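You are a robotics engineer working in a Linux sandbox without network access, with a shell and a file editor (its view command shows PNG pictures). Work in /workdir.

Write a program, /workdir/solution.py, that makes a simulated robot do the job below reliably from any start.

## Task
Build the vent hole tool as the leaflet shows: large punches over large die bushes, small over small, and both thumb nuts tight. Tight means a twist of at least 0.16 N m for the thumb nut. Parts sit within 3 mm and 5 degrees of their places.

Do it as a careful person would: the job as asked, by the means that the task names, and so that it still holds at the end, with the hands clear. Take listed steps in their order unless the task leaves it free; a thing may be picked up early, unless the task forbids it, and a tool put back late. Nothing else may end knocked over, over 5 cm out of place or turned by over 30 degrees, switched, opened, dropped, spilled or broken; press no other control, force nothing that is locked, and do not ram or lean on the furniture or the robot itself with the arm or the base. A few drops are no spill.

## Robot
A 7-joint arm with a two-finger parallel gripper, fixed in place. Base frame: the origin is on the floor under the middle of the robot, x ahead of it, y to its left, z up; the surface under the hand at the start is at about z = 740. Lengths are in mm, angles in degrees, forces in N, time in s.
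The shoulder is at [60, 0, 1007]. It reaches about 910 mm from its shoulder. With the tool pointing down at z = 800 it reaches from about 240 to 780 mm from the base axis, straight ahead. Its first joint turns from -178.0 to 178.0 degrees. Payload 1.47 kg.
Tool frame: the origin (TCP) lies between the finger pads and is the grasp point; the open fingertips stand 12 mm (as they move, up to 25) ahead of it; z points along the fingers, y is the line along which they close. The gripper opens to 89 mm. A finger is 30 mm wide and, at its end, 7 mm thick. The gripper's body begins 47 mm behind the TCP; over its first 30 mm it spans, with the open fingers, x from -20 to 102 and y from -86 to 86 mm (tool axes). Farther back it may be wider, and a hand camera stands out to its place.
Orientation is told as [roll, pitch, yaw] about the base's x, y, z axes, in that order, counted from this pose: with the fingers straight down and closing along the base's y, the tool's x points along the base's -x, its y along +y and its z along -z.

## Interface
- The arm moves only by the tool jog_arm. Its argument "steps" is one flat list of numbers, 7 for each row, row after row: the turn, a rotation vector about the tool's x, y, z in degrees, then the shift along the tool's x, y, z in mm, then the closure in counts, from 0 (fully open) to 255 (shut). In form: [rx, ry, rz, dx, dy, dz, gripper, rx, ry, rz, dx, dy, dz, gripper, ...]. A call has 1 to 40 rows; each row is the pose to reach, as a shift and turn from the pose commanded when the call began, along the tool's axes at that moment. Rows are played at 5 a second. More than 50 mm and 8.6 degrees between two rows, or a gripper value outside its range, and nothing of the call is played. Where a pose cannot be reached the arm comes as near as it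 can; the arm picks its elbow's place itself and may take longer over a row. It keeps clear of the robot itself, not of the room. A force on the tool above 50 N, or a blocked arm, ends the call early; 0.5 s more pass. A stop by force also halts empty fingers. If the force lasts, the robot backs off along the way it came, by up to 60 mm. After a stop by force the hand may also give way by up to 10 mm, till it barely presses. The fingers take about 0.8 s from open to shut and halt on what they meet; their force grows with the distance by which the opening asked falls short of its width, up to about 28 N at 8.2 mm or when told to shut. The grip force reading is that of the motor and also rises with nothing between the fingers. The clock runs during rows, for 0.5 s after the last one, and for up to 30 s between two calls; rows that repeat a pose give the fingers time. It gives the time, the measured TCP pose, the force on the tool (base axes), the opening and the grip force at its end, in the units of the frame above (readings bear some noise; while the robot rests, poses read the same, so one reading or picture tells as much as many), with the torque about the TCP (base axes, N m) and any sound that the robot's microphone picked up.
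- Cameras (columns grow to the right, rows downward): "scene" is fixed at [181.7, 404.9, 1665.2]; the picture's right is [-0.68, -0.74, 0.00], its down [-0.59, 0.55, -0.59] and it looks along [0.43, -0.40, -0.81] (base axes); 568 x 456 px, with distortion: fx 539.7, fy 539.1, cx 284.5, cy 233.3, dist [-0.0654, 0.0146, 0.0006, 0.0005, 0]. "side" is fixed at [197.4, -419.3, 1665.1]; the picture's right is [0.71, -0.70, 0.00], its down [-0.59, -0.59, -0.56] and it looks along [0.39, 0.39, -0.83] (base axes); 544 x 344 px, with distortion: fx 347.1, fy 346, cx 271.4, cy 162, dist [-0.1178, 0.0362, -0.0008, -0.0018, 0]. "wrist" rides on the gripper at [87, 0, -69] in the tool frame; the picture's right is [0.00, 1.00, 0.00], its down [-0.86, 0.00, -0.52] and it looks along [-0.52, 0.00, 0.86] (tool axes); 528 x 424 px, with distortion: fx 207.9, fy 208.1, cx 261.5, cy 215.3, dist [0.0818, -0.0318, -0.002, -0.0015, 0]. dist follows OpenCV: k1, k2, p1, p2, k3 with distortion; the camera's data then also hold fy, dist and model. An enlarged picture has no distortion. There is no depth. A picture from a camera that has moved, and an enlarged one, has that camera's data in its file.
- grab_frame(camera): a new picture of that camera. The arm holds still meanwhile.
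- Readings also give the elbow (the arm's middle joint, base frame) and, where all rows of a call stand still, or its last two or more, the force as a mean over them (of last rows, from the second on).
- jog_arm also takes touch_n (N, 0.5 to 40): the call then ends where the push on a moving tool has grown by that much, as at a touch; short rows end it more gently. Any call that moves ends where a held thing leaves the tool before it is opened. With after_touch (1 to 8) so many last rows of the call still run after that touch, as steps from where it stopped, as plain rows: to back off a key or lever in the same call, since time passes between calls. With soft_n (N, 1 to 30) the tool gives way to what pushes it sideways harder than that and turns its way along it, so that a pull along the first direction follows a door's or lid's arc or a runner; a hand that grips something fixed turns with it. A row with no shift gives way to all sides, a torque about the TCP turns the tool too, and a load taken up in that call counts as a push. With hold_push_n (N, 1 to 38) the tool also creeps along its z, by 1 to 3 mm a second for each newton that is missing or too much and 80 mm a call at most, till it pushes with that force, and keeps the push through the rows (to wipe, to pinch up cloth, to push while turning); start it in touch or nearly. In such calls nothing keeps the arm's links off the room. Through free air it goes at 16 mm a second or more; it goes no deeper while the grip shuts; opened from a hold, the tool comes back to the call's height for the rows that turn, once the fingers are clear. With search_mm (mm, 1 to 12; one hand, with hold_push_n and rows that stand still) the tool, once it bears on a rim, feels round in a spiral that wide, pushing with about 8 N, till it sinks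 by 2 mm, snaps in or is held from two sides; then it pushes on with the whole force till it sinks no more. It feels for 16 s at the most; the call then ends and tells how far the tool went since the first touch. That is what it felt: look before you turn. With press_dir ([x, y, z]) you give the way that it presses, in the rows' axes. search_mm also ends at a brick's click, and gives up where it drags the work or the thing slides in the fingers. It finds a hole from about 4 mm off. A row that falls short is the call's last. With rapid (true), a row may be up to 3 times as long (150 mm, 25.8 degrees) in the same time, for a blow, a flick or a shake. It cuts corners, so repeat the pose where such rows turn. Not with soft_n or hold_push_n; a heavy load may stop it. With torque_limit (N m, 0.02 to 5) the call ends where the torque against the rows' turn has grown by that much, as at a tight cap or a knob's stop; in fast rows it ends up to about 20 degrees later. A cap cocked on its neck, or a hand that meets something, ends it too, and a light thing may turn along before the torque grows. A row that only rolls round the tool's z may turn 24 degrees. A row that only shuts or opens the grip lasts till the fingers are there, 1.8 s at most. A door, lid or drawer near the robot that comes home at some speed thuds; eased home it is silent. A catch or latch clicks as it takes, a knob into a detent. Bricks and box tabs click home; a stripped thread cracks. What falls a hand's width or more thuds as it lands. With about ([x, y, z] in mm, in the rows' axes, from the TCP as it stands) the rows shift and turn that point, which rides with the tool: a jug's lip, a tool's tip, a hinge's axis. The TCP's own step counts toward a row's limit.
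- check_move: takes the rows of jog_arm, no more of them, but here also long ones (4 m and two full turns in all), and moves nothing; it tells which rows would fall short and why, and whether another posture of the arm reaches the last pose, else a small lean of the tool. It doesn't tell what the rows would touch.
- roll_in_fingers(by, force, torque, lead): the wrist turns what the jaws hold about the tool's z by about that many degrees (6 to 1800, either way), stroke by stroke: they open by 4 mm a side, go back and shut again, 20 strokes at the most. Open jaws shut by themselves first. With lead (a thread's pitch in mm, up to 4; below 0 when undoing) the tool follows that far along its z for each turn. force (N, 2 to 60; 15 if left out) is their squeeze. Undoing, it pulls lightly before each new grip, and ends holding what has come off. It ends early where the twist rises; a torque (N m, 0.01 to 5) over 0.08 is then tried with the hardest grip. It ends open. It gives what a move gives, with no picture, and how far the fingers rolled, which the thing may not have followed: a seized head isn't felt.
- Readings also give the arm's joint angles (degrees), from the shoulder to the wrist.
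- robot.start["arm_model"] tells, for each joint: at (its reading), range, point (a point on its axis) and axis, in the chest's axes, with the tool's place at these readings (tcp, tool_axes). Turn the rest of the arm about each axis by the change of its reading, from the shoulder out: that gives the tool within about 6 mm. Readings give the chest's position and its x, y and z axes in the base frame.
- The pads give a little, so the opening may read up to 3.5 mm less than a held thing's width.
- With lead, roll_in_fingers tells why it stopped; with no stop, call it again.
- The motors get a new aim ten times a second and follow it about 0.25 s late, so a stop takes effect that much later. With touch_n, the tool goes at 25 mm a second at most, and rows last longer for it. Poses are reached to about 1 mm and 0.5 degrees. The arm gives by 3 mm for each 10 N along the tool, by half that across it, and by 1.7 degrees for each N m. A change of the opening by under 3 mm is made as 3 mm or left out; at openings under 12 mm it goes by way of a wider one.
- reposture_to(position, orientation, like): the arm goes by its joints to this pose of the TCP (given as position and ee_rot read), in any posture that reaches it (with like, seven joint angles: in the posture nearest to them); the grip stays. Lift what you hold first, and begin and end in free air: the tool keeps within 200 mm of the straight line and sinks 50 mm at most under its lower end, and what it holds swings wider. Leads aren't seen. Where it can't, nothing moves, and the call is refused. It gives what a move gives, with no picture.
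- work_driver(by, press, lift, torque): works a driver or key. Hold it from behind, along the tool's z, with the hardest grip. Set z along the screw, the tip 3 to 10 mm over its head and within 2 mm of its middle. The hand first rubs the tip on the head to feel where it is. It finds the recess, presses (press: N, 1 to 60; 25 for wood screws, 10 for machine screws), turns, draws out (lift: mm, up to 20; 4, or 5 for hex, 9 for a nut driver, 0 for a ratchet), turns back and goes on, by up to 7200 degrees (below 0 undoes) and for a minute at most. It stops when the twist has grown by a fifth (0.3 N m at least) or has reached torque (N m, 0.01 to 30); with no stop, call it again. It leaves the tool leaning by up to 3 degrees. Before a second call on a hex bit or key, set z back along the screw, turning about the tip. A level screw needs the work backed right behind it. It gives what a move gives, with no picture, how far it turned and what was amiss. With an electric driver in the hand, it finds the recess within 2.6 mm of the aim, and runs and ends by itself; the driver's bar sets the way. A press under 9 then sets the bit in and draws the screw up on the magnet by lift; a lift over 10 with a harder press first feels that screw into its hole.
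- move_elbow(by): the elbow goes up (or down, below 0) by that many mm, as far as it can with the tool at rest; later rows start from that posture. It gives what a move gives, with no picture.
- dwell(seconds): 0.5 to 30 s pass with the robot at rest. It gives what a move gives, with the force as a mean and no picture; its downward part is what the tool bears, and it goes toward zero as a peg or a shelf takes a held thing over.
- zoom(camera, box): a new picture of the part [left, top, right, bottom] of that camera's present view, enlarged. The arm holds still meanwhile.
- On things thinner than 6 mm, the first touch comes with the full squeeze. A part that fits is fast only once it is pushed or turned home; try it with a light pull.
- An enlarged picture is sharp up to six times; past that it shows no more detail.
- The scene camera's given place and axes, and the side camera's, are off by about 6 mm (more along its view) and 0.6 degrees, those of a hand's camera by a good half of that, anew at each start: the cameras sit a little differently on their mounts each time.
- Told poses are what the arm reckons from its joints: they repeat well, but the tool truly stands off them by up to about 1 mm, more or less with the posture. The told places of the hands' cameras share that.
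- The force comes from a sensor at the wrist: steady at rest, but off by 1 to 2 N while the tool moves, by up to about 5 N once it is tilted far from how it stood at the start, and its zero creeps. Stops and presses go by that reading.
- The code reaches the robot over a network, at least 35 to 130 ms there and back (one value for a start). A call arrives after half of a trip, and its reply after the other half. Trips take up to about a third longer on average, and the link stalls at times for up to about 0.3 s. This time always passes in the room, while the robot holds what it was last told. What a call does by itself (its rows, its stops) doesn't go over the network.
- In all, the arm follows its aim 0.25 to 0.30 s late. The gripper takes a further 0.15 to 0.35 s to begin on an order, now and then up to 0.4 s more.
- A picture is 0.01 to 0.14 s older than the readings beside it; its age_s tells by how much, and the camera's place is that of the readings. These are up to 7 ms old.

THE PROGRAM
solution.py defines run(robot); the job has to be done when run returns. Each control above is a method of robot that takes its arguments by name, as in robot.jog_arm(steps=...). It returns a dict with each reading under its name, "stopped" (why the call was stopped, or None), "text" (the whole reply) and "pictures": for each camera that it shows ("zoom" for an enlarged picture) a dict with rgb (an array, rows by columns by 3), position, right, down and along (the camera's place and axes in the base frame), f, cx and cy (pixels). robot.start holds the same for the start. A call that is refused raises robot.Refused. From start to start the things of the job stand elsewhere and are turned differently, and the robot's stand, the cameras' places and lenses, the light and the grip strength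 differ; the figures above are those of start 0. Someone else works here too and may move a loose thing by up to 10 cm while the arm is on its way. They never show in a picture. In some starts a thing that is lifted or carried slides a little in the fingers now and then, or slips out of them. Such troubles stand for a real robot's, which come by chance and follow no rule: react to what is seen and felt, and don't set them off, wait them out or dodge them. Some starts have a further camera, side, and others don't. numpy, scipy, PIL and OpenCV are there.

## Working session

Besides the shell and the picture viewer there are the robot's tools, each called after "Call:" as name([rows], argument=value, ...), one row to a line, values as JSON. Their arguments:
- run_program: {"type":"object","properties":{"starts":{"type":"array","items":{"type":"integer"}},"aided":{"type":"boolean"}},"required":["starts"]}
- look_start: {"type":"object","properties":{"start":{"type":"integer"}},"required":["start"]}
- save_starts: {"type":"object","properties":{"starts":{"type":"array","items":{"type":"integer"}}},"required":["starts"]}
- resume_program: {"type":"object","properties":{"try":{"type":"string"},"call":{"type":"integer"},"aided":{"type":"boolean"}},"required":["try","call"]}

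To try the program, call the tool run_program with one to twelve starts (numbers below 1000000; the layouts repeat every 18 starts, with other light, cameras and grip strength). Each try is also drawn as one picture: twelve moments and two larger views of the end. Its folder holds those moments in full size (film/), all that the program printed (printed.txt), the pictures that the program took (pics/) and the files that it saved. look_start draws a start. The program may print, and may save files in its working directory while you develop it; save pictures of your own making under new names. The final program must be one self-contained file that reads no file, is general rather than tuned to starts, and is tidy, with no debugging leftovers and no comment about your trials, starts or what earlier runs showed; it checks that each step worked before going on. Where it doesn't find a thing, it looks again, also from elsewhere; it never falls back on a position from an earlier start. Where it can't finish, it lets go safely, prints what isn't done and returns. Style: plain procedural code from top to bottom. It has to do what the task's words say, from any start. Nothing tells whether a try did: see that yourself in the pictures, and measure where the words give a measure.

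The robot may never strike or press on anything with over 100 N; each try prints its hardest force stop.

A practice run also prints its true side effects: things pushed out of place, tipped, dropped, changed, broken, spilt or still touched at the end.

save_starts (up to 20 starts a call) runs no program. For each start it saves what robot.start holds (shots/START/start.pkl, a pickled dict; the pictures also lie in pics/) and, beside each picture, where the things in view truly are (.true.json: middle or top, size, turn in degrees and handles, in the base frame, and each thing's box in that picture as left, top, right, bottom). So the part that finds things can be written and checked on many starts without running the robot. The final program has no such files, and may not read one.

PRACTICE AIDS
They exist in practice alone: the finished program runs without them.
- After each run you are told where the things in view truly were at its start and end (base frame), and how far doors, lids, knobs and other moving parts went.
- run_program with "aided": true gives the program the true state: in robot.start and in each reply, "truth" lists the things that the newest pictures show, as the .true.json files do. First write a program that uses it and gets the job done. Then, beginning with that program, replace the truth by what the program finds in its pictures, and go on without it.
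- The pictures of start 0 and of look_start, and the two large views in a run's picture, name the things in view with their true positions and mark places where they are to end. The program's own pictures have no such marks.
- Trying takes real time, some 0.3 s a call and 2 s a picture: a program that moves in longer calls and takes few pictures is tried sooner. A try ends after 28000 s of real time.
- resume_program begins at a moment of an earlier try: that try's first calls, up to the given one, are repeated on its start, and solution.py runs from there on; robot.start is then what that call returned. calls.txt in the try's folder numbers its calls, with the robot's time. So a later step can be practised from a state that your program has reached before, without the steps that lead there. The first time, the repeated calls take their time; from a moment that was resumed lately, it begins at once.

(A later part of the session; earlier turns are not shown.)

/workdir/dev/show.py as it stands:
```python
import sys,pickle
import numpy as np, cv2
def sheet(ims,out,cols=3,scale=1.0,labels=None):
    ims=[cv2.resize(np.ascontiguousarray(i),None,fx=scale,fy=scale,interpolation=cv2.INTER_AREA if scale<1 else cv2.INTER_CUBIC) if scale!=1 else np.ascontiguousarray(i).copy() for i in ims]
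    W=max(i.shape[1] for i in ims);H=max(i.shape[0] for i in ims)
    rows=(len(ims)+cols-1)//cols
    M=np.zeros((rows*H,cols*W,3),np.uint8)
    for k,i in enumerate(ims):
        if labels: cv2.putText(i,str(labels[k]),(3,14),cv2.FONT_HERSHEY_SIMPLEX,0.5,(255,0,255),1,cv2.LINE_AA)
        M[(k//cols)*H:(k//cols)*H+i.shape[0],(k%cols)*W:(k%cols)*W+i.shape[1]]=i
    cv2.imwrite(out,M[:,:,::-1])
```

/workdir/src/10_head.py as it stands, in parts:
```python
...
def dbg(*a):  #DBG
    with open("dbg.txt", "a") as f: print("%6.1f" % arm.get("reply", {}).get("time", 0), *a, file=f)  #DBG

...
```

Call:
run_program(starts=[1,4,2])

```text
start 1: the program ran to its end; ended at 694 s after 517 calls; force stops 0; side effects: none; picture: runs/009_start1/film.png
truly, at the start (base frame, mm): large die bush middle [672.0, -47.0, 751.0], turned 34.0 degrees; large spring sleeve middle [412.0, -220.0, 751.0], turned 116.0 degrees; large punch middle [551.0, -299.0, 760.0], turned 79.0 degrees; small die bush middle [723.0, -57.0, 751.0], turned 70.0 degrees; small spring sleeve middle [486.0, -278.0, 751.0], turned 163.0 degrees; small punch middle [368.0, -463.0, 760.0], turned 154.0 degrees; large die bush middle [422.0, 377.0, 751.0], turned 160.0 degrees; large spring sleeve middle [540.0, -340.0, 751.0], turned 176.0 degrees; large punch middle [678.0, -140.0, 760.0], turned 149.0 degrees; small die bush middle [568.0, 384.0, 751.0], turned 119.0 degrees; small spring sleeve middle [617.0, -239.0, 751.0], turned 57.0 degrees; small punch middle [673.0, -194.0, 760.0], turned -33.0 degrees; punch guide middle [443.0, 182.0, 746.0], turned -157.0 degrees; striker bar middle [641.0, 187.0, 745.0], turned -85.0 degrees; brass spacer middle [755.0, -4.0, 747.0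], turned -137.0 degrees; buffer ring middle [635.0, 11.0, 744.0], turned 48.0 degrees
truly, at the end (base frame, mm): large die bush middle [561.0, 0.0, 761.0], turned -53.0 degrees; large spring sleeve middle [560.0, -67.0, 796.0], turned 83.0 degrees; large punch middle [560.0, -67.0, 796.0], turned 58.0 degrees; small die bush middle [560.0, -34.0, 761.0], turned -10.0 degrees; small spring sleeve middle [559.0, -100.0, 796.0], turned 138.0 degrees; small punch middle [559.0, -100.0, 796.0], turned 151.0 degrees; large die bush middle [561.0, -66.0, 761.0], turned 54.0 degrees; large spring sleeve middle [559.0, -1.0, 796.0], turned -59.0 degrees; large punch middle [678.0, -140.0, 760.0], turned 149.0 degrees; small die bush middle [560.0, -101.0, 761.0], turned 171.0 degrees; small spring sleeve middle [559.0, -35.0, 796.0], turned -15.0 degrees; small punch middle [468.0, -14.0, 746.0], turned -60.0 degrees; punch guide middle [559.0, -51.0, 782.0], turned -90.0 degrees; striker bar middle [641.0, 187.0, 745.0], turned -85.0 degrees; brass spacer middle [560.0, 34.0, 769.0], turned -58.0 degrees; buffer ring middle [635.0, 11.0, 744.0], turned 48.0 degrees
Not done: small punch, large punch, striker bar, buffer ring, buffer ring, thumb nut, thumb nut
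built 13 surveys 7 t 694.1

start 4: the program ran to its end; ended at 793 s after 613 calls; force stops 0; side effects: none; picture: runs/009_start4/film.png
truly, at the start (base frame, mm): large die bush middle [637.0, -11.0, 751.0], turned -79.0 degrees; large spring sleeve middle [574.0, -177.0, 751.0], turned -166.0 degrees; large punch middle [466.0, 46.0, 760.0], turned -124.0 degrees; small die bush middle [488.0, 193.0, 751.0], turned -179.0 degrees; small spring sleeve middle [698.0, 60.0, 751.0], turned -19.0 degrees; small punch middle [666.0, -219.0, 760.0], turned 23.0 degrees; large die bush middle [617.0, 305.0, 751.0], turned 74.0 degrees; large spring sleeve middle [503.0, -160.0, 751.0], turned -149.0 degrees; large punch middle [745.0, -52.0, 760.0], turned 168.0 degrees; small die bush middle [447.0, 186.0, 751.0], turned -10.0 degrees; small spring sleeve middle [508.0, -281.0, 751.0], turned -95.0 degrees; small punch middle [747.0, -176.0, 760.0], turned -87.0 degrees; punch guide middle [641.0, 158.0, 746.0], turned -96.0 degrees; striker bar middle [356.0, 197.0, 745.0], turned 87.0 degrees; brass spacer middle [744.0, 109.0, 747.0], turned -9.0 degrees; buffer ring middle [725.0, 165.0, 744.0], turned -169.0 degrees
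truly, at the end (base frame, mm): large die bush middle [560.0, -16.0, 761.0], turned -135.0 degrees; large spring sleeve middle [560.0, 50.0, 796.0], turned -72.0 degrees; large punch middle [560.0, -15.0, 796.0], turned 169.0 degrees; small die bush middle [560.0, 16.0, 761.0], turned 58.0 degrees; small spring sleeve middle [560.0, 16.0, 796.0], turned 66.0 degrees; small punch middle [560.0, -50.0, 796.0], turned -16.0 degrees; large spring sleeve middle [560.0, -16.0, 796.0], turned 162.0 degrees; large punch middle [560.0, 50.0, 796.0], turned -88.0 degrees; small die bush middle [561.0, -50.0, 761.0], turned 55.0 degrees; small spring sleeve middle [561.0, -50.0, 796.0], turned -124.0 degrees; small punch middle [560.0, 17.0, 796.0], turned -117.0 degrees; punch guide middle [560.0, 0.0, 782.0], turned -90.0 degrees; striker bar middle [296.0, 271.0, 745.0], turned 88.0 degrees; brass spacer middle [560.0, 84.0, 769.0], turned -49.0 degrees; buffer ring middle [725.0, 165.0, 744.0], turned -169.0 degrees; brass spacer middle [560.0, -84.0, 769.0], turned 66.0 degrees
Not done: striker bar, buffer ring, buffer ring, thumb nut, thumb nut
built 15 surveys 9 t 793.0

start 2: the program ran to its end; ended at 1066 s after 817 calls; force stops 0; side effects: none; picture: runs/009_start2/film.png
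truly, at the start (base frame, mm): large die bush middle [763.0, 277.0, 751.0], turned 41.0 degrees; large spring sleeve middle [493.0, -98.0, 751.0], turned -160.0 degrees; large punch middle [560.0, -109.0, 760.0], turned -172.0 degrees; small die bush middle [523.0, 128.0, 751.0], turned 48.0 degrees; small spring sleeve middle [431.0, -426.0, 751.0], turned -70.0 degrees; small punch middle [749.0, -262.0, 760.0], turned 119.0 degrees; large die bush middle [513.0, 169.0, 751.0], turned -53.0 degrees; large spring sleeve middle [682.0, -164.0, 751.0], turned 153.0 degrees; large punch middle [784.0, -377.0, 760.0], turned 32.0 degrees; small die bush middle [474.0, 102.0, 751.0], turned 87.0 degrees; small spring sleeve middle [477.0, -179.0, 751.0], turned -106.0 degrees; small punch middle [657.0, -321.0, 760.0], turned -130.0 degrees; punch guide middle [623.0, 219.0, 746.0], turned -93.0 degrees; striker bar middle [714.0, 70.0, 745.0], turned 101.0 degrees; brass spacer middle [658.0, -237.0, 747.0], turned -69.0 degrees; buffer ring middle [662.0, -119.0, 744.0], turned 161.0 degrees
truly, at the end (base frame, mm): large die bush middle [610.0, -50.0, 761.0], turned -77.0 degrees; large spring sleeve middle [610.0, -116.0, 796.0], turned 138.0 degrees; large punch middle [611.0, -116.0, 796.0], turned 141.0 degrees; small spring sleeve middle [610.0, -84.0, 796.0], turned 68.0 degrees; small punch middle [611.0, -84.0, 796.0], turned 72.0 degrees; large spring sleeve middle [610.0, -50.0, 796.0], turned 85.0 degrees; large punch middle [611.0, -50.0, 796.0], turned -1.0 degrees; small spring sleeve middle [610.0, -149.0, 796.0], turned -139.0 degrees; small punch middle [610.0, -150.0, 796.0], turned -161.0 degrees; punch guide middle [610.0, -100.0, 782.0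], turned -90.0 degrees; striker bar middle [714.0, 70.0, 745.0], turned 101.0 degrees; brass spacer middle [610.0, -16.0, 769.0], turned -35.0 degrees; buffer ring middle [662.0, -119.0, 744.0], turned 161.0 degrees; buffer ring middle [512.0, -46.0, 744.0], turned -52.0 degrees; thumb nut middle [581.0, -244.0, 747.0], turned 112.0 degrees; thumb nut middle [512.0, -534.0, 747.0], turned -10.0 degrees
Not done: striker bar, buffer ring, buffer ring, thumb nut, thumb nut
built 15 surveys 11 t 1065.6
```

```bash
cd /workdir && cut -c1-230 runs/009_start4/dbg.txt | sed 's/stopped in row [0-9]*: the force on the tool changed by as much as was asked; the commanded pose now lies on the row.s line, as far along as the tool got/TOUCH/' | grep -v "oblong\|leaflet \[\|steer\|stock" | head -150
```

```text
  38.7 base base 560.2,0.4,739.6 y90.3 s0.69 [-3.73 -3.06 -2.88  0.18  0.27 -0.32]
  38.7 STEP 0 small die bush call 37
  54.8  look small die bush 448.1,185.9,740.0 y0.0 s0.56 -> ['small die bush 447.2,186.1,740.0 y0.0 s0.78', 'small punch 449.7,187.6,740.0 y0.0 s0.67']
  56.8  hover (6.0, np.float64(0.0), 0, 0.0, 0.0, np.float64(14.0), True) [0.09 0.27 0.  ] yaw 0.0 s0.71 err [-0.02  0.09  0.09]
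  61.4  taken gap 15.2 err [0.58 0.19 0.89] [0.19] s0.86 free [ 0.05 -0.15 -0.07]
  66.6  held [-0.11 -0.11 -0.03] s0.90 slid 0.01 gap 15.2
  68.8   lined up [-0.43 -0.34  3.3 ] [-0.1, -0.1, -89.6]
  72.3    stop: TOUCH [560.6, -49.2, 789.6] [0.1, -0.1, 0.2] []
  72.3   down [ 0.07 -0.04 -0.1 ] [0.1, -0.1, 0.2] [-0.1, -0.1, -89.6]
  76.2  seated [ 0.3  -0.14  0.  ] s0.76
  76.2 STEP 1 large die bush call 56
  79.9  look large die bush 637.4,-11.8,740.0 y0.0 s0.71 -> ['large die bush 637.6,-11.6,740.0 y0.0 s0.80', 'large punch 639.9,-11.3,740.0 y0.0 s0.68']
  81.9  hover (6.0, np.float64(0.0), 0, 0.0, 0.0, np.float64(14.0), True) [ 0.07 -0.01  0.  ] yaw 0.0 s0.75 err [-0.25 -0.44  0.32]
  86.8  taken gap 21.1 err [ 0.35 -0.44 -0.08] [0.51] s0.85 free [-0.1  -0.61 -0.07]
  91.7  held [-0.54 -0.55 -0.01] s0.85 slid 0.04 gap 21.1
  93.9   lined up [ 0.39 -0.1   2.4 ] [-0.1, 0.1, 120.1]
  97.2    stop: TOUCH [560.6, -15.9, 789.3] [0.1, 0.1, 0.4] []
  97.2   down [ 0.39 -0.3   0.4 ] [0.1, 0.1, 0.4] [-0.1, 0.1, 120.1]
 101.4  seated [0.44 0.2  0.  ] s0.78
 101.4 STEP 2 small die bush call 75
 105.8  look small die bush 489.4,192.8,740.0 y0.0 s0.57 -> ['small die bush 488.5,192.9,740.0 y0.0 s0.81', 'small punch 491.0,193.8,740.0 y0.0 s0.69']
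 107.8  hover (6.0, np.float64(0.0), 0, 0.0, 0.0, np.float64(14.0), True) [0.47 0.46 0.  ] yaw 0.0 s0.68 err [ 0.7   0.23 -0.91]
 112.5  taken gap 16.1 err [ 0.2   0.53 -0.31] [0.87] s0.81 free [ 0.23 -0.64 -0.13]
 120.2  held [-0.65 -0.63 -0.07] s0.87 slid 0.03 gap 15.6
 122.4   lined up [ 0.51 -0.67  3.4 ] [-0.3, 0.1, 97.7]
 125.9    stop: TOUCH [560.4, 16.1, 789.0] [0.1, 0.0, 0.3] []
 125.9   down [ 0.51 -0.77  0.5 ] [0.1, 0.0, 0.3] [-0.3, 0.1, 97.7]
 129.9  seated [ 0.5  -0.57  0.  ] s0.76
 129.9 STEP 3 large die bush call 94
 135.1  look large die bush 617.0,304.6,740.0 y0.0 s0.82 -> ['large die bush 617.5,305.0,740.0 y0.0 s0.76', 'large punch 619.1,306.2,740.0 y0.0 s0.67']
 137.2  hover (6.0, np.float64(0.0), 0, 0.0, 0.0, np.float64(14.0), True) [0.05 0.1  0.  ] yaw 0.0 s0.71 err [-0.5   0.68 -0.18]
 141.9  taken gap 21.6 err [0.6  0.18 0.92] [-0.16] s0.85 free [-0.32 -0.17 -0.07]
 150.1  held [-0.08 -0.1  -0.07] s0.86 slid 0.03 gap 21.6
 152.3   lined up [-0.03  0.46  3.1 ] [0.3, -0.5, 90.4]
 155.5    stop: TOUCH [560.3, 49.8, 789.9] [0.1, 0.3, 0.2] []
 155.5   down [0.07 0.29 0.  ] [0.1, 0.3, 0.2] [0.3, -0.4, 90.4]
 159.5  seated [0.36 0.02 0.  ] s0.75
 159.5 STEP 4 brass spacer call 113
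 162.8    stop: None [332.0, 35.0, 863.8] [-2.0, -0.6, 0.8] ['out of reach, approached as far as the arm can: row 12 (row 12: joint 4 at its end (1 is at the shoulder); short by 12.0 mm and 4.0 degrees)']
 162.8  look brass spacer 397.2,-11.2,740.0 y0.0 s0.85 -> ['brass spacer 397.0,-9.9,740.0 y0.0 s0.87', 'large spring sleeve 394.6,-8.2,740.0 y0.0 s0.60']
 163.9    stop: None [335.9, 33.5, 861.0] [-1.8, 0.0, 1.1] ["out of reach, approached as far as the arm can: row 2 (row 2: the arm would meet the robot's body; short by 15.0 mm and 8.0 degrees)"]
 165.6    stop: None [335.9, 33.5, 861.0] [-2.0, 0.0, 1.1] ["out of reach, approached as far as the arm can: row 1 (row 1: the arm would meet the robot's body; short by 22.0 mm and 1.0 degrees)"]
 192.4    stop: None [306.1, 123.3, 906.0] [-1.6, -0.6, 1.3] ['out of reach, approached as far as the arm can: row 12 (row 12: joint 4 at its end (1 is at the shoulder); short by 39.0 mm and 7.0 degrees)']
 192.4  look brass spacer 397.7,-10.6,740.0 y0.0 s0.85 -> ['brass spacer 396.9,-10.0,740.0 y0.0 s0.85', 'large spring sleeve 394.3,-6.1,740.0 y0.0 s0.63']
 195.1  hover (6.0, np.float64(0.0), 0, 0.0, 0.0, np.float64(6.0), True) [0.34 0.4  0.  ] yaw 0.0 s0.80 err [ 0.66 -0.71  1.02]
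 200.0  taken gap 21.6 err [-0.24  0.19 -0.28] [-0.08] s0.62 free [-1.76 -2.08  1.07]
 204.6  held [-1.68 -2.09  1.06] s0.85 slid 0.01 gap 21.6
 206.9   lined up [ 0.62 -0.16  2.9 ] [0.5, 0.1, 172.7]
 212.1   down [ 0.27 -0.55 -0.3 ] [-2.2, 1.2, -0.3] [0.5, 0.0, 172.8]
 217.3  seated [-0.1 -0.2  0. ] s0.69
 217.3 STEP 5 brass spacer call 159
 219.7  look brass spacer 744.0,109.9,740.0 y0.0 s0.87 -> ['brass spacer 743.7,109.4,740.0 y0.0 s0.93', 'large spring sleeve 744.9,109.7,740.0 y0.0 s0.76']
 222.2  hover (6.0, np.float64(0.2), 38, 0.0, 0.0, np.float64(6.0), True) [0.23 0.38 0.  ] yaw 0.0 s0.80 err [0.26 0.98 0.82]
 226.9  taken gap 22.0 err [-0.44  0.28  0.22] [0.64] s0.68 free [-1.61 -2.08  0.91]
 231.6  held [-2.19 -2.04  1.22] s0.83 slid 0.10 gap 22.0
 233.9   lined up [ 0.59 -0.82  2.8 ] [0.3, -0.3, -172.0]
 239.1   down [ 0.34 -0.26  1.  ] [1.2, 1.0, -0.2] [0.2, -0.2, -172.0]
 244.2  seated [ 0.23 -0.44  0.  ] s0.62
 244.2 STEP 6 punch guide call 178
 246.1  look punch guide 641.3,158.1,740.0 y84.3 s0.71 -> ['punch guide 641.4,158.3,740.0 y84.5 s0.82', 'punch guide 641.1,156.0,740.0 y264.4 s0.43']
 249.4  hover (6.0, 0.0, 69, 0.0, 0.0, np.float64(2.5), True) [-0.52  0.36  0.  ] yaw -0.1 s0.69 err [0.01 0.31 0.3 ]
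 254.9  taken gap 42.0 err [ 0.51 -0.69  0.3 ] [0.44] s0.55 free [-0.77 -1.73 -1.26]
 259.8  held [-1.33 -2.31 -0.84] s0.57 slid 0.00 gap 42.0
 262.1   lined up [-0.09 -0.17  3.19] [0.1, -0.5, -89.7]
 267.7    stop: TOUCH [559.8, -0.8, 803.2] [0.2, 0.5, -2.5] []
 267.7   down [-0.39 -0.17  0.4 ] [0.2, 0.5, -2.5] [0.1, -0.3, -89.7]
 272.9  seated [-0.48 -0.13  0.  ] s0.66
 272.9 STEP 7 small spring sleeve call 197
 277.5  look small spring sleeve 509.7,-280.6,740.0 y0.0 s0.89 -> ['small spring sleeve 508.6,-281.0,740.0 y0.0 s0.93']
 279.5  hover (6.0, np.float64(0.0), 0, 0.0, 0.0, np.float64(8.0), True) [0.32 0.18 0.  ] yaw 0.0 s0.77 err [ 0.82 -0.31 -0.21]
 284.8  taken gap 15.6 err [-0.48  0.09 -0.01] [0.34] s0.74 free [-0.07 -0.38 -0.18]
 290.8  held [-0.49 -0.45 -0.21] s0.71 slid 0.02 gap 15.6
 293.0   lined up [0.98 0.44 3.7 ] [0.2, 0.2, 120.6]
 294.8    stop: TOUCH [560.5, -49.1, 819.8] [0.2, 0.4, -0.6] []
 294.8   down [ 0.38 -0.26  1.  ] [0.2, 0.4, -0.6] [0.2, 0.2, 120.6]
 296.4   help {'hold_push_n': 6.0} [ 0.91 -0.   -1.  ] [-3.0, -0.9, 7.1] None
 296.4   down [ 0.91 -0.   -1.  ] [-3.0, -0.9, 7.1] [0.2, 0.3, 120.6]
 300.6  seated [ 1.08 -0.37  0.  ] s0.74
 300.6 STEP 8 large spring sleeve call 217
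 303.8  look large spring sleeve 503.9,-159.9,740.0 y0.0 s0.89 -> ['large spring sleeve 503.0,-160.4,740.0 y0.0 s0.93', 'brass spacer 502.0,-160.1,740.0 y0.0 s0.86']
 305.8  hover (6.0, np.float64(0.0), 0, 0.0, 0.0, np.float64(8.0), True) [ 0.51 -0.14  0.  ] yaw 0.0 s0.79 err [-0.91  0.75 -4.28]
 311.1  taken gap 22.0 err [-0.21 -0.25  0.02] [0.39] s0.76 free [ 0.1  -0.29 -0.07]
 317.4  held [-0.38 -0.38 -0.08] s0.76 slid 0.02 gap 22.0
 319.6   lined up [-0.48  0.05  3.  ] [-0.1, 0.0, 112.5]
 321.4   down [ 0.27  0.17 -1.2 ] [-0.8, -0.5, 3.3] [-0.2, 0.0, 112.5]
 325.7  seated [ 1.19 -0.52  0.  ] s0.68
 325.7 STEP 9 small spring sleeve call 236
 328.9  look small spring sleeve 698.2,60.4,740.0 y0.0 s0.88 -> ['small spring sleeve 698.2,59.9,740.0 y0.0 s0.93']
 330.9  hover (6.0, np.float64(0.0), 0, 0.0, 0.0, np.float64(8.0), True) [0.09 0.4  0.  ] yaw 0.0 s0.79 err [-0.75 -0.45 -4.31]
 336.0  taken gap 16.1 err [0.45 0.15 0.59] [0.18] s0.81 free [-0.03 -0.19 -0.22]
 341.3  held [-0.2  -0.17 -0.21] s0.78 slid 0.02 gap 16.1
 343.6   lined up [-0.71 -0.63  3.3 ] [0.1, 0.3, -90.2]
 345.4   down [-0.01 -0.23 -1.1 ] [0.1, 0.4, 2.5] [0.1, 0.3, -90.2]
 349.1  seated [-0.36  0.67  0.  ] s0.77
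 349.1 STEP 10 large spring sleeve call 255
 354.1  look large spring sleeve 574.9,-176.7,740.0 y0.0 s0.90 -> ['large spring sleeve 574.5,-177.6,740.0 y0.0 s0.93', 'brass spacer 573.5,-177.3,740.0 y0.0 s0.86']
 356.2  hover (6.0, np.float64(0.0), 0, 0.0, 0.0, np.float64(8.0), True) [0.07 0.1  0.  ] yaw 0.0 s0.76 err [-0.88 -0.24 -4.38]
 361.2  taken gap 21.1 err [-0.28  0.26  1.02] [-0.09] s0.80 free [-0.41 -0.31 -0.02]
 368.7  held [-0.33 -0.3  -0.12] s0.67 slid 0.06 gap 21.1
 370.9   lined up [-0.4   0.06  3.1 ] [0.0, 0.1, -105.1]
 372.8   down [-0.8   0.16 -1.  ] [-0.7, -0.1, 3.7] [0.0, 0.1, -105.1]
 376.9  seated [-0.61  1.12  0.  ] s0.49
 376.9 STEP 11 small punch call 274
 380.6  look small punch 666.0,-217.4,740.0 y0.0 s0.53 -> ['small punch 665.9,-219.1,740.0 y0.0 s0.90', 'small die bush 663.9,-219.1,740.0 y0.0 s0.39']
 382.7  hover (6.0, np.float64(0.0), 0, 0.0, 0.0, np.float64(32.5), True) [0.37 0.22 0.  ] yaw 0.0 s0.54 err [-1.1  -0.56 -4.43]
 387.6  taken gap 13.6 err [-0.2  -0.06 -0.13] [0.39] s0.35 free [0.92 0.54 0.37]
 393.5  held [-0.27 -0.34 -1.84] s0.54 slid 1.12 gap 13.6
 394.7  held [ 0.02  0.02 -0.06] s0.63 slid 0.03 gap 13.6
 396.9   lined up [-0.45  0.51  2.76] [-0.3, 1.8, 120.2]
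 402.6   down [-0.03  0.26 -1.14] [-0.8, 0.2, 3.8] [-0.2, 1.8, 120.2]
 406.9  seated [ 0.47 -0.77  0.  ] s0.59
 406.9 STEP 12 large punch call 295
 409.9  look large punch 467.1,45.7,740.0 y0.0 s0.66 -> ['large punch 466.5,45.6,740.0 y0.0 s0.96', 'small punch 469.0,46.5,740.0 y0.0 s0.42']
 412.1  hover (6.0, np.float64(0.0), 0, 0.0, 0.0, np.float64(32.5), True) [0.38 0.59 0.  ] yaw 0.0 s0.67 err [ 0.03  0.1  -3.39]
 417.1  taken gap 17.6 err [-0.57  0.4   0.31] [0.32] s0.61 free [-0.55 -0.91 -1.48]
 422.1  held [-0.5  -0.52 -1.65] s0.74 slid 0.86 gap 17.6
 423.3  held [-0.1  -0.08  0.14] s0.76 slid 0.05 gap 17.6
 425.5   lined up [-0.64  0.36  2.47] [-0.2, 1.5, 120.0]
 431.2   down [-0.34  0.56 -1.33] [-0.7, 0.2, 3.5] [-0.2, 1.5, 120.0]
 435.8  seated [ 0.18 -0.18  0.  ] s0.59
 435.8 STEP 13 small punch call 316
 438.4  look small punch 748.4,-175.4,740.0 y0.0 s0.67 -> ['small punch 747.6,-176.1,740.0 y0.0 s0.95', 'small die bush 745.6,-176.3,740.0 y0.0 s0.38']
 440.7  hover (6.0, np.float64(0.1), -22, 0.0, 0.0, np.float64(32.5), True) [ 0.37 -0.31  0.  ] yaw 0.0 s0.67 err [-1.33 -0.77 -4.33]
 446.0  taken gap 14.1 err [-0.53  0.43 -0.33] [0.44] s0.50 free [ 0.63  0.17 -0.88]
 450.3  held [ 0.29  0.23 -1.6 ] s0.65 slid 0.63 gap 14.1
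 451.4  held [-0.2  -0.18 -0.19] s0.72 slid 0.15 gap 14.1
 453.6   lined up [0.33 0.22 2.43] [-0.1, 1.0, 112.6]
 459.3   down [ 0.63  0.62 -0.77] [-1.1, -0.5, 3.8] [-0.1, 1.0, 112.6]
 463.6  seated [ 0.79 -0.65  0.  ] s0.56
 463.6 STEP 14 large punch call 337
 466.5  look large punch 745.5,-50.9,740.0 y0.0 s0.69 -> ['large punch 745.4,-51.4,740.0 y0.0 s0.95', 'small punch 747.2,-52.1,740.0 y0.0 s0.37']
 469.1  hover (6.0, np.float64(0.2), -30, 0.0, 0.0, np.float64(32.5), True) [ 0.11 -0.4   0.  ] yaw 0.0 s0.66 err [-1.31 -0.12 -4.29]
 473.9  taken gap 17.6 err [-1.01  0.18  0.11] [-0.48] s0.37 free [-0.01 -0.79 -1.65]
 479.5  held [ 0.42 -1.86 -1.85] s0.74 slid 2.10 gap 17.6
 480.6  held [ 0.08  0.1  -0.02] s0.81 slid 0.02 gap 17.6
 482.9   lined up [-0.74 -0.32  2.97] [-0.1, 2.0, -112.6]
 488.5   down [-0.05 -0.46 -1.34] [-0.4, -0.1, 2.0] [0.0, 2.0, -112.6]
 492.8  seated [-0.    0.37  0.  ] s0.58
 492.8 STEP 15 striker bar call 358
 496.1    stop: None [299.6, 165.1, 863.0] [-1.5, -0.5, 1.6] ["out of reach, approached as far as the arm can: row 11 (row 11: the arm would meet the robot's body; short by 29.0 mm and 7.0 degrees)"]
 496.1  look striker bar 357.0,196.9,740.0 y87.3 s0.85 -> ['striker bar 355.6,197.2,740.0 y267.4 s0.86', 'striker bar 355.6,197.2,740.0 y87.4 s0.86']
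 500.5  hover (6.0, 0.0, -126, 0.0, 0.0, np.float64(2.0), True) [ 0.35 -0.05  0.  ] yaw 0.1 s0.90 err [-0.07  0.71  0.66]
 505.4  taken gap 34.1 err [ 0.03 -0.19 -0.14] [0.12] s-1.00 free [-0.55 -1.87 -0.57]
 539.2    stop: None [335.6, -66.3, 951.1] [-1.6, -0.1, 0.9] ['out of reach, approached as far as the arm can: row 10 (row 10: joint 2, 4 at its end (1 is at the shoulder); short by 39.0 mm and 4.0 degrees)']
 539.2  look striker bar 356.9,197.0,740.0 y87.5 s0.86 -> ['striker bar 354.9,195.0,740.0 y267.6 s0.91', 'striker bar 354.9,195.0,740.0 y87.6 s0.91']
 542.8  hover (6.0, 0.0, -126, 0.0, 0.0, np.float64(2.0), True) [-5.5   3.76  0.  ] yaw 1.1 s0.00 err [-0.76 -1.36 -0.34]
 573.3    stop: None [340.9, -15.4, 951.6] [-1.7, -0.5, 0.7] ['out of reach, approached as far as the arm can: row 10 (row 10: joint 2, 4 at its end (1 is at the shoulder); short by 44.0 mm and 5.0 degrees)']
 573.3  look striker bar 303.7,268.7,740.0 y267.7 s0.88 -> ['striker bar 302.2,267.2,740.0 y267.7 s0.88', 'striker bar 302.2,267.2,740.0 y447.7 s0.88']
 577.2  hover (6.0, 0.0, -140, 0.0, 0.0, np.float64(2.0), True) [0.42 1.66 0.  ] yaw 0.1 s0.89 err [-0.2   0.34  0.56]
 582.1  taken gap 34.1 err [-0.5   0.34  0.26] [-0.13] s-1.00 free [-0.47 -1.86 -0.3 ]
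```

```bash
cd /workdir && cat > dev/lg.sh <<'EOF'
#!/bin/bash
# lg.sh run from to [filter-out]
sed 's/stopped in row [0-9]*: the force on the tool changed by as much as was asked; the commanded pose now lies on the row.s line, as far along as the tool got/TOUCH/; s/np.float64//g; s/out of reach, approached as far as the arm can//' /workdir/runs/$1/dbg.txt | awk -v a=${2:-0} -v b=${3:-99999} '{ if ($1+0>0) t=$1+0; if (t>=a && t<=b) print }' | grep -v "${4:-oblong\|leaflet \[\|steer\|stock}" | cut -c1-${W:-210}
EOF
chmod +x dev/lg.sh; dev/lg.sh 009_start1 380 560; echo; dev/lg.sh 009_start2 0 9999 "oblong\|leaflet \[\|steer\|stock\|TOUCH\|lined\|taken gap [12]\|slid 0.0" | head -90
```

```text
 384.7  taken gap 22.1 err [ 0.22 -0.23 -0.18] [-0.23] s0.71 free [-0.22  0.01 -0.05]
 393.1  held [0.13 0.07 0.16] s0.71 slid 0.12 gap 22.1
 395.4   lined up [-0.11 -0.15  3.3 ] [-0.1, -0.3, -112.6]
 397.2   down [ 0.27 -0.42 -0.8 ] [-0.5, 0.4, 4.7] [0.0, -0.2, -112.6]
 401.3  seated [0.16 0.32 0.  ] s0.76
 401.3 STEP 11 small punch call 292
 405.9  look small punch 368.4,-464.0,740.0 y0.0 s0.75 -> ['small punch 368.3,-463.5,740.0 y0.0 s0.96', 'small die bush 367.7,-461.7,740.0 y0.0 s0.37']
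 408.2  hover (6.0, (0.0), 0, 0.0, 0.0, (32.5), True) [0.29 0.44 0.  ] yaw 0.0 s0.66 err [-1.16  0.33  0.67]
 413.1  taken gap 13.6 err [0.54 0.83 0.07] [-0.14] s0.53 free [ 0.44  0.49 -1.81]
 419.9  held [ 0.28  0.25 -1.58] s0.65 slid 0.56 gap 13.6
 421.0  held [ 0.11  0.1  -0.14] s0.63 slid 0.05 gap 13.6
 423.3   lined up [-0.27 -0.67  2.56] [0.1, 1.5, 119.8]
 425.1    stop: TOUCH [560.5, -100.0, 864.1] [0.6, 0.5, 1.3] []
 425.1   down [ 0.33 -0.77 30.06] [0.6, 0.5, 1.3] [0.1, 1.5, 119.8]
 426.8   help {'hold_push_n': 6.0} [ 0.57 -0.71 29.96] [0.2, 0.2, 5.5] None
 431.8    stop: TOUCH [560.3, -99.3, 833.1] [0.8, 0.1, 1.0] []
 431.8   down [ 0.13 -0.07 -0.94] [0.8, 0.1, 1.0] [0.1, 1.5, 119.8]
 436.2  seated [ 0.46 -0.7   0.  ] s0.58
 436.2 STEP 12 large punch call 315
 438.4  look large punch 551.6,-299.9,740.0 y0.0 s0.69 -> ['large punch 551.6,-299.2,740.0 y0.0 s0.93', 'small punch 553.5,-299.0,740.0 y0.0 s0.43']
 440.5  hover (6.0, (0.0), 0, 0.0, 0.0, (32.5), True) [0.45 0.11 0.  ] yaw 0.0 s0.64 err [ 0.65 -0.16  0.01]
 445.2  taken gap 17.9 err [-0.15 -0.26  0.41] [0.47] s0.42 free [ 0.51  0.07 -0.55]
 451.3  held [-0.38 -0.41 -1.55] s0.44 slid 0.57 gap 17.9
 452.4  held [0.   0.07 0.4 ] s0.51 slid 0.18 gap 17.9
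 454.6   lined up [-0.27 -0.61  3.18] [0.1, 1.5, 120.0]
 456.6    stop: TOUCH [560.7, -66.1, 864.7] [0.3, 0.2, 1.2] []
 456.6   down [ 0.33 -0.51 29.48] [0.3, 0.2, 1.2] [0.1, 1.5, 120.0]
 458.2   help {'hold_push_n': 6.0} [ 1.22 -0.64 29.49] [-0.2, 0.2, 5.3] None
 462.4    stop: TOUCH [560.0, -65.7, 841.1] [0.2, 0.4, 0.1] []
 462.4   down [-0.37 -0.11  5.88] [0.2, 0.4, 0.1] [0.1, 1.5, 120.0]
 480.0   help {'hold_push_n': 10.0, 'search_mm': 2.5} [ 0.78 -3.31 -2.1 ] [3.6, 2.1, 6.1] None
 480.0   down [ 0.78 -3.31 -2.1 ] [3.6, 2.1, 6.1] [-0.5, 2.1, 121.1]
 484.3  seated [ 0.49 -1.28  0.  ] s0.58
 484.3 STEP 13 small punch call 339
 486.9  look small punch 673.7,-195.0,740.0 y0.0 s0.67 -> ['small punch 673.8,-194.8,740.0 y0.0 s0.96', 'small die bush 671.9,-194.3,740.0 y0.0 s0.39']
 489.1  hover (6.0, (0.0), 0, 0.0, 0.0, (32.5), True) [0.36 0.44 0.  ] yaw 0.0 s0.59 err [-6.12 -3.19 -7.33]
 494.3  taken gap 14.1 err [-0.92 -0.39 -0.03] [-0.19] s0.38 free [ 0.59  0.76 -0.75]
 499.6  held [ 0.49  0.44 -1.27] s0.40 slid 0.31 gap 14.1
 501.9   lined up [-0.33  0.15  3.4 ] [0.9, -1.4, 111.4]
 504.0    stop: TOUCH [562.1, -34.0, 864.1] [1.2, 0.4, 1.3] []
 504.0   down [ 0.99 -0.13 29.9 ] [1.2, 0.4, 1.3] [0.6, -1.3, 111.4]
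 505.6   help {'hold_push_n': 6.0} [ 1.11  0.65 29.8 ] [0.8, -0.1, 5.6] None
 507.2    stop: TOUCH [563.4, -33.0, 864.1] [0.6, 0.7, 1.5] []
 507.2   down [ 2.79  0.96 29.9 ] [0.6, 0.7, 1.5] [0.1, -1.2, 111.5]
 524.4   help {'hold_push_n': 10.0, 'search_mm': 2.5} [ 5.92  0.92 23.9 ] [1.4, 0.9, 8.3] None
 526.0    stop: TOUCH [567.0, -34.7, 858.0] [0.8, 0.7, 2.0] []
 526.0   down [ 6.79 -0.69 23.8 ] [0.8, 0.7, 2.0] [-0.3, -1.1, 111.3]
 527.6   help {'hold_push_n': 12.0} [10.32 -1.16 23.41] [1.5, -0.1, 10.8] None
 529.2    stop: TOUCH [571.0, -36.3, 856.3] [0.6, 0.5, 0.5] []
 529.2   down [11.59 -2.41 22.11] [0.6, 0.5, 0.5] [-1.0, -0.7, 111.2]
 532.1  held [1.64 4.06 0.65] s0.30 slid 2.35 gap 13.6
 536.3  held [-0.2  -0.23  0.02] s0.27 slid 0.05 gap 13.6
 540.4    stop: TOUCH [463.6, -13.7, 792.1] [0.5, 0.6, 0.9] []
 540.4  set down small punch 465.6,-13.8,740.0 y178.0 s0.00 738.9439094564625
 546.2  look small punch 465.6,-13.8,740.0 y178.0 s0.00 -> ['small punch 460.3,-17.6,740.0 y178.0 s0.08', 'large punch 471.6,-19.8,740.0 y178.0 s0.07']

  38.9 base base 610.1,-100.2,740.3 y90.1 s0.66 [-1.33  1.22 -6.48 -0.11 -0.13 -0.08]
  38.9 STEP 0 small die bush call 37
  55.2  look small die bush 474.3,101.2,740.0 y0.0 s0.69 -> ['small die bush 473.9,101.3,740.0 y0.0 s0.82', 'small punch 476.3,101.7,740.0 y0.0 s0.68']
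  57.2  hover (6.0, (0.0), 0, 0.0, 0.0, (14.0), True) [0.31 0.3  0.  ] yaw 0.0 s0.70 err [ 0.47 -0.02 -0.31]
  68.4  held [16.08 20.75 21.54] s0.21 slid 7.28 gap 15.2
  69.5  held [20.83 25.46 18.73] s0.15 slid 6.53 gap 15.2
  70.5  held [21.66 26.85 13.89] s0.19 slid 5.96 gap 15.2
  79.5  set down small die bush 510.5,-239.2,740.0 y151.9 s0.00 739.9002920907238
  86.0  look small die bush 523.8,127.3,740.0 y0.0 s0.60 -> ['small die bush 522.9,127.3,740.0 y0.0 s0.83', 'small punch 524.3,127.4,740.0 y0.0 s0.67']
  88.1  hover (6.0, (0.0), 0, 0.0, 0.0, (14.0), True) [0.35 0.25 0.  ] yaw 0.0 s0.73 err [-0.72  0.01 -0.01]
 100.8  held [-3.22  5.14 -4.15] s0.15 slid 7.05 gap 15.2
 101.8  held [-2.9   5.64 -4.64] s0.14 slid 7.28 gap 15.2
 102.9  held [-1.96  6.6  -4.21] s0.14 slid 7.37 gap 15.2
 111.9  set down small die bush 543.5,-301.8,740.0 y148.3 s0.00 740.3022705540453
 117.5  look small die bush 510.5,-239.2,740.0 y151.9 s0.00 -> ['small die bush 510.6,-239.5,740.0 y151.9 s0.87', 'small punch 512.3,-240.8,740.0 y151.9 s0.71']
 119.5  hover (6.0, (0.0), 0, 0.0, 0.0, (14.0), True) [0.06 0.2  0.  ] yaw 0.0 s0.77 err [ 0.37  0.17 -0.11]
 138.1   down [ 0.46 -0.19  0.  ] [-0.1, -0.3, 0.5] [-0.1, -0.1, -90.3]
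 142.2  seated [ 0.34 -0.    0.  ] s0.75
 142.2 STEP 1 large die bush call 102
 145.4  look large die bush 513.5,168.6,740.0 y0.0 s0.58 -> ['large die bush 513.0,168.7,740.0 y0.0 s0.81', 'large punch 514.5,169.2,740.0 y0.0 s0.61']
 147.5  hover (6.0, (0.0), 0, 0.0, 0.0, (14.0), True) [-0.52 -0.07  0.  ] yaw 0.0 s0.74 err [-1.4  -0.02  0.42]
 165.1   down [0.19 0.7  0.  ] [-1.7, 0.8, 4.4] [0.0, 0.0, 112.7]
 169.3  seated [0.19 0.62 0.  ] s0.79
 169.3 STEP 2 small die bush call 121
 174.7  look small die bush 212.0,407.2,740.0 y0.0 s0.44 -> ['small punch 215.9,400.3,740.0 y0.0 s0.04', 'large punch 214.2,401.5,740.0 y0.0 s0.04']
 203.7  look small die bush 543.4,-302.3,740.0 y0.0 s0.84 -> ['small die bush 543.4,-302.2,740.0 y0.0 s0.84', 'small punch 545.5,-302.8,740.0 y0.0 s0.67']
 205.9  hover (6.0, (0.0), 0, 0.0, 0.0, (14.0), True) [-0.08  0.39  0.  ] yaw 0.0 s0.79 err [-0.12 -0.46 -0.21]
 223.2   down [-0.28  0.1  -0.4 ] [0.3, 1.0, 0.6] [0.1, -0.1, 90.3]
 226.9  seated [-0.11 -0.02  0.  ] s0.75
 226.9 STEP 3 large die bush call 166
 232.2  look large die bush 763.1,277.8,740.0 y0.0 s0.65 -> ['large die bush 763.0,276.7,740.0 y0.0 s0.78', 'large punch 764.4,277.6,740.0 y0.0 s0.60']
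 234.1  hover (6.0, (6.9), 0, 12.0, 0.0, (8.0), False) [-0.09 -0.01  0.  ] yaw 0.0 s0.68 err [ 0.76 -0.84  0.84]
 243.6  held [ 0.06 -0.08  0.15] s0.50 slid 0.26 gap 22.0
 247.8  set down large die bush 533.3,190.6,740.0 y-158.2 s0.00 740.1177733844248
 253.2  look large die bush 533.3,190.6,740.0 y-158.2 s0.00 -> ['large die bush 533.1,190.6,740.0 y-158.2 s0.78', 'large punch 534.6,191.4,740.0 y-158.2 s0.62']
 255.3  hover (6.0, (0.0), 0, 0.0, 0.0, (14.0), True) [0.07 0.27 0.  ] yaw 0.0 s0.77 err [-0.04  0.41 -0.38]
 266.9  held [-5.29  3.9   0.49] s0.18 slid 7.98 gap 22.0
 268.0  held [-7.19  1.16  0.66] s0.15 slid 7.41 gap 22.0
 269.1  held [-6.75  1.8  -0.07] s0.17 slid 7.40 gap 22.0
 274.9  held [0.77 0.83 0.26] s0.71 slid 0.17 gap 22.0
 279.0  set down large die bush 524.4,32.6,740.0 y-175.8 s0.00 740.1974661858804
 284.6  look large die bush 524.4,32.6,740.0 y-175.8 s0.00 -> ['large die bush 524.7,32.3,740.0 y-175.8 s0.83', 'large punch 526.3,32.3,740.0 y-175.8 s0.61']
 286.7  hover (6.0, (0.0), 0, 0.0, 0.0, (14.0), True) [-0.06  0.32  0.  ] yaw 0.0 s0.73 err [-0.32 -0.17  0.02]
 299.2  held [-10.54  -2.62   3.42] s0.17 slid 7.86 gap 22.0
 300.3  held [-14.67  -7.48  -0.54] s0.20 slid 7.49 gap 22.0
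 301.5  held [-8.95 -1.84  2.49] s0.17 slid 6.94 gap 22.0
 307.2  held [0.73 0.82 0.2 ] s0.74 slid 0.11 gap 22.0
 311.1  set down large die bush 523.9,32.7,740.0 y-176.1 s0.00 739.9001880049245
 316.7  look large die bush 523.9,32.7,740.0 y-176.1 s0.00 -> ['large die bush 524.2,32.1,740.0 y-176.1 s0.84', 'large punch 525.8,32.1,740.0 y-176.1 s0.61']
 318.9  hover (6.0, (0.0), 0, 0.0, 0.0, (14.0), True) [-2.58 -4.38  0.  ] yaw 0.0 s0.00 err [-0.47 -1.14  0.02]
 348.7  look large die bush 451.4,75.4,740.0 y0.0 s0.63 -> ['large die bush 451.3,75.3,740.0 y0.0 s0.83', 'large punch 452.8,75.7,740.0 y0.0 s0.62']
 350.8  hover (6.0, (0.0), 0, 0.0, 0.0, (14.0), True) [0.16 0.48 0.  ] yaw 0.0 s0.73 err [-0.71 -0.03 -0.18]
 369.6   down [0.1  0.01 0.2 ] [-0.3, -0.5, 0.5] [-0.1, -0.1, 90.0]
 373.4  seated [-0.03  0.01  0.  ] s0.74
 373.4 STEP 4 brass spacer call 276
 378.4  look brass spacer 448.3,-22.4,740.0 y0.0 s0.84 -> ['brass spacer 448.6,-22.2,740.0 y0.0 s0.94', 'large spring sleeve 449.1,-21.8,740.0 y0.0 s0.80']
 380.7  hover (6.0, (0.0), 0, 0.0, 0.0, (6.0), True) [-0.22  0.11  0.  ] yaw 0.0 s0.82 err [-0.22  0.43  0.12]
 397.6   down [-0.28  0.29  0.5 ] [0.0, 0.0, -0.3] [-0.1, -0.3, 165.3]
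 402.3  seated [-0.09  0.02  0.  ] s0.66
 402.3 STEP 5 brass spacer call 295
 404.4  look brass spacer 657.8,-237.4,740.0 y0.0 s0.92 -> ['brass spacer 657.4,-237.4,740.0 y0.0 s0.94', 'large spring sleeve 658.0,-237.9,740.0 y0.0 s0.79']
 406.4  hover (6.0, (0.1), -15, 0.0, 0.0, (6.0), True) [0.25 0.34 0.  ] yaw 0.0 s0.84 err [ 0.11  0.8  -1.28]
 417.1  held [-1.02 -1.07  1.67] s0.76 slid 0.16 gap 20.9
 424.7   down [-0.04  0.53  0.2 ] [0.0, -0.6, 0.0] [0.0, -0.2, 179.8]
 430.0  seated [0.01 0.16 0.  ] s0.65
 430.0 STEP 6 punch guide call 314
 432.4  look punch guide 623.2,219.2,740.0 y87.2 s0.72 -> ['punch guide 623.2,219.1,740.0 y87.4 s0.83', 'punch guide 623.2,219.0,740.0 y267.4 s0.44']
 435.6  hover (6.0, 0.0, 66, 0.0, 0.0, (2.5), True) [-0.17  0.72  0.  ] yaw -0.0 s0.75 err [-1.06  0.54 -0.1 ]
 441.1  taken gap 42.2 err [-0.66 -0.26 -0.6 ] [0.67] s0.68 free [ 0.25 -0.8  -0.18]
 454.6   down [-0.    0.44  0.2 ] [-0.5, -0.1, -2.0] [-0.4, 0.3, -90.0]
 459.4  seated [0.28 0.11 0.  ] s0.74
 459.4 STEP 7 small spring sleeve call 333
 463.6  look small spring sleeve 476.9,-179.3,740.0 y0.0 s0.92 -> ['small spring sleeve 476.8,-178.9,740.0 y0.0 s0.95']
 465.8  hover (6.0, (0.0), 0, 0.0, 0.0, (8.0), True) [0.13 0.03 0.  ] yaw 0.0 s0.80 err [-0.1  -0.58 -0.81]
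 479.2   down [ 0.47 -0.05 -0.9 ] [0.0, -0.2, 2.8] [-0.3, 0.5, 120.3]
 483.0  seated [ 0.82 -0.78  0.  ] s0.75
 483.0 STEP 8 large spring sleeve call 352
 485.6  look large spring sleeve 493.3,-98.4,740.0 y0.0 s0.90 -> ['large spring sleeve 493.1,-98.3,740.0 y0.0 s0.93', 'brass spacer 492.2,-98.1,740.0 y0.0 s0.85']
 487.7  hover (6.0, (0.0), 0, 0.0, 0.0, (8.0), True) [-0.03  0.34  0.  ] yaw 0.0 s0.83 err [-0.12 -0.51 -0.48]
 502.6   down [ 0.23 -0.38 -1.  ] [-1.2, 0.4, 4.1] [-0.3, 0.6, 105.3]
 506.3  seated [ 0.6  -1.05  0.  ] s0.76
 506.3 STEP 9 small spring sleeve call 371
 510.0  look small spring sleeve 430.8,-426.8,740.0 y0.0 s0.92 -> ['small spring sleeve 430.8,-426.2,740.0 y0.0 s0.94']
 512.0  hover (6.0, (0.0), 0, 0.0, 0.0, (8.0), True) [-0.14  0.38  0.  ] yaw 0.0 s0.79 err [-0.29 -0.47 -1.21]
 528.8   down [-0.23 -0.38 -1.  ] [-1.4, -0.2, 4.2] [0.3, 0.0, -89.8]
 533.6  seated [-0.03  1.02  0.  ] s0.76
 533.6 STEP 10 large spring sleeve call 390
 537.5  look large spring sleeve 681.7,-163.7,740.0 y0.0 s0.93 -> ['large spring sleeve 681.5,-163.4,740.0 y0.0 s0.94', 'brass spacer 680.6,-163.2,740.0 y0.0 s0.84']
 539.7  hover (6.0, (0.0), 8, 0.0, 0.0, (8.0), True) [-0.14 -0.33  0.  ] yaw 0.0 s0.84 err [-0.11  0.01 -0.28]
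 554.4   down [ 0.97 -0.51 -1.  ] [-0.3, 0.3, 2.4] [-0.3, 0.4, 105.1]
```

```bash
cd /workdir/dev && cat > lv.py <<'EOF'
import sys,pickle,numpy as np,cv2
from show import sheet
def load(run):
    L=pickle.load(open(f'/workdir/runs/{run}/log.pkl','rb'))
    for l in L:
        if l['rgb'].ndim<3: l['rgb']=cv2.imdecode(l['rgb'],1)
    return L
def bright(im,g=0.7): return (255*(im/255)**g).astype(np.uint8)
def at(L,t): return min(L,key=lambda l:abs(l['time']-t))
if __name__=='__main__':
    # lv.py run:t1,t2 run:t ... [cols] [scale]
    ims=[];lab=[];o=[]
    for a in sys.argv[1:]:
        if ':' not in a: o.append(float(a)); continue
        r,ts=a.split(':');L=load(r)
        for t in ts.split(','):
            l=at(L,float(t));ims.append(bright(l['rgb']));lab.append('%s %.0f %s'%(r[4:],l['time'],l['tag']))
    sheet(ims,'/workdir/pics/a.png',int(o[0]) if o else 4,o[1] if len(o)>1 else 0.75,lab)
EOF
python3 lv.py 009_start2:68.4,266.9 009_start4:387.6,393.5,473.9,479.5,204.6,259.8,505.4 009_start1:445.2,499.6,532.1
```

```text
(no output)
```

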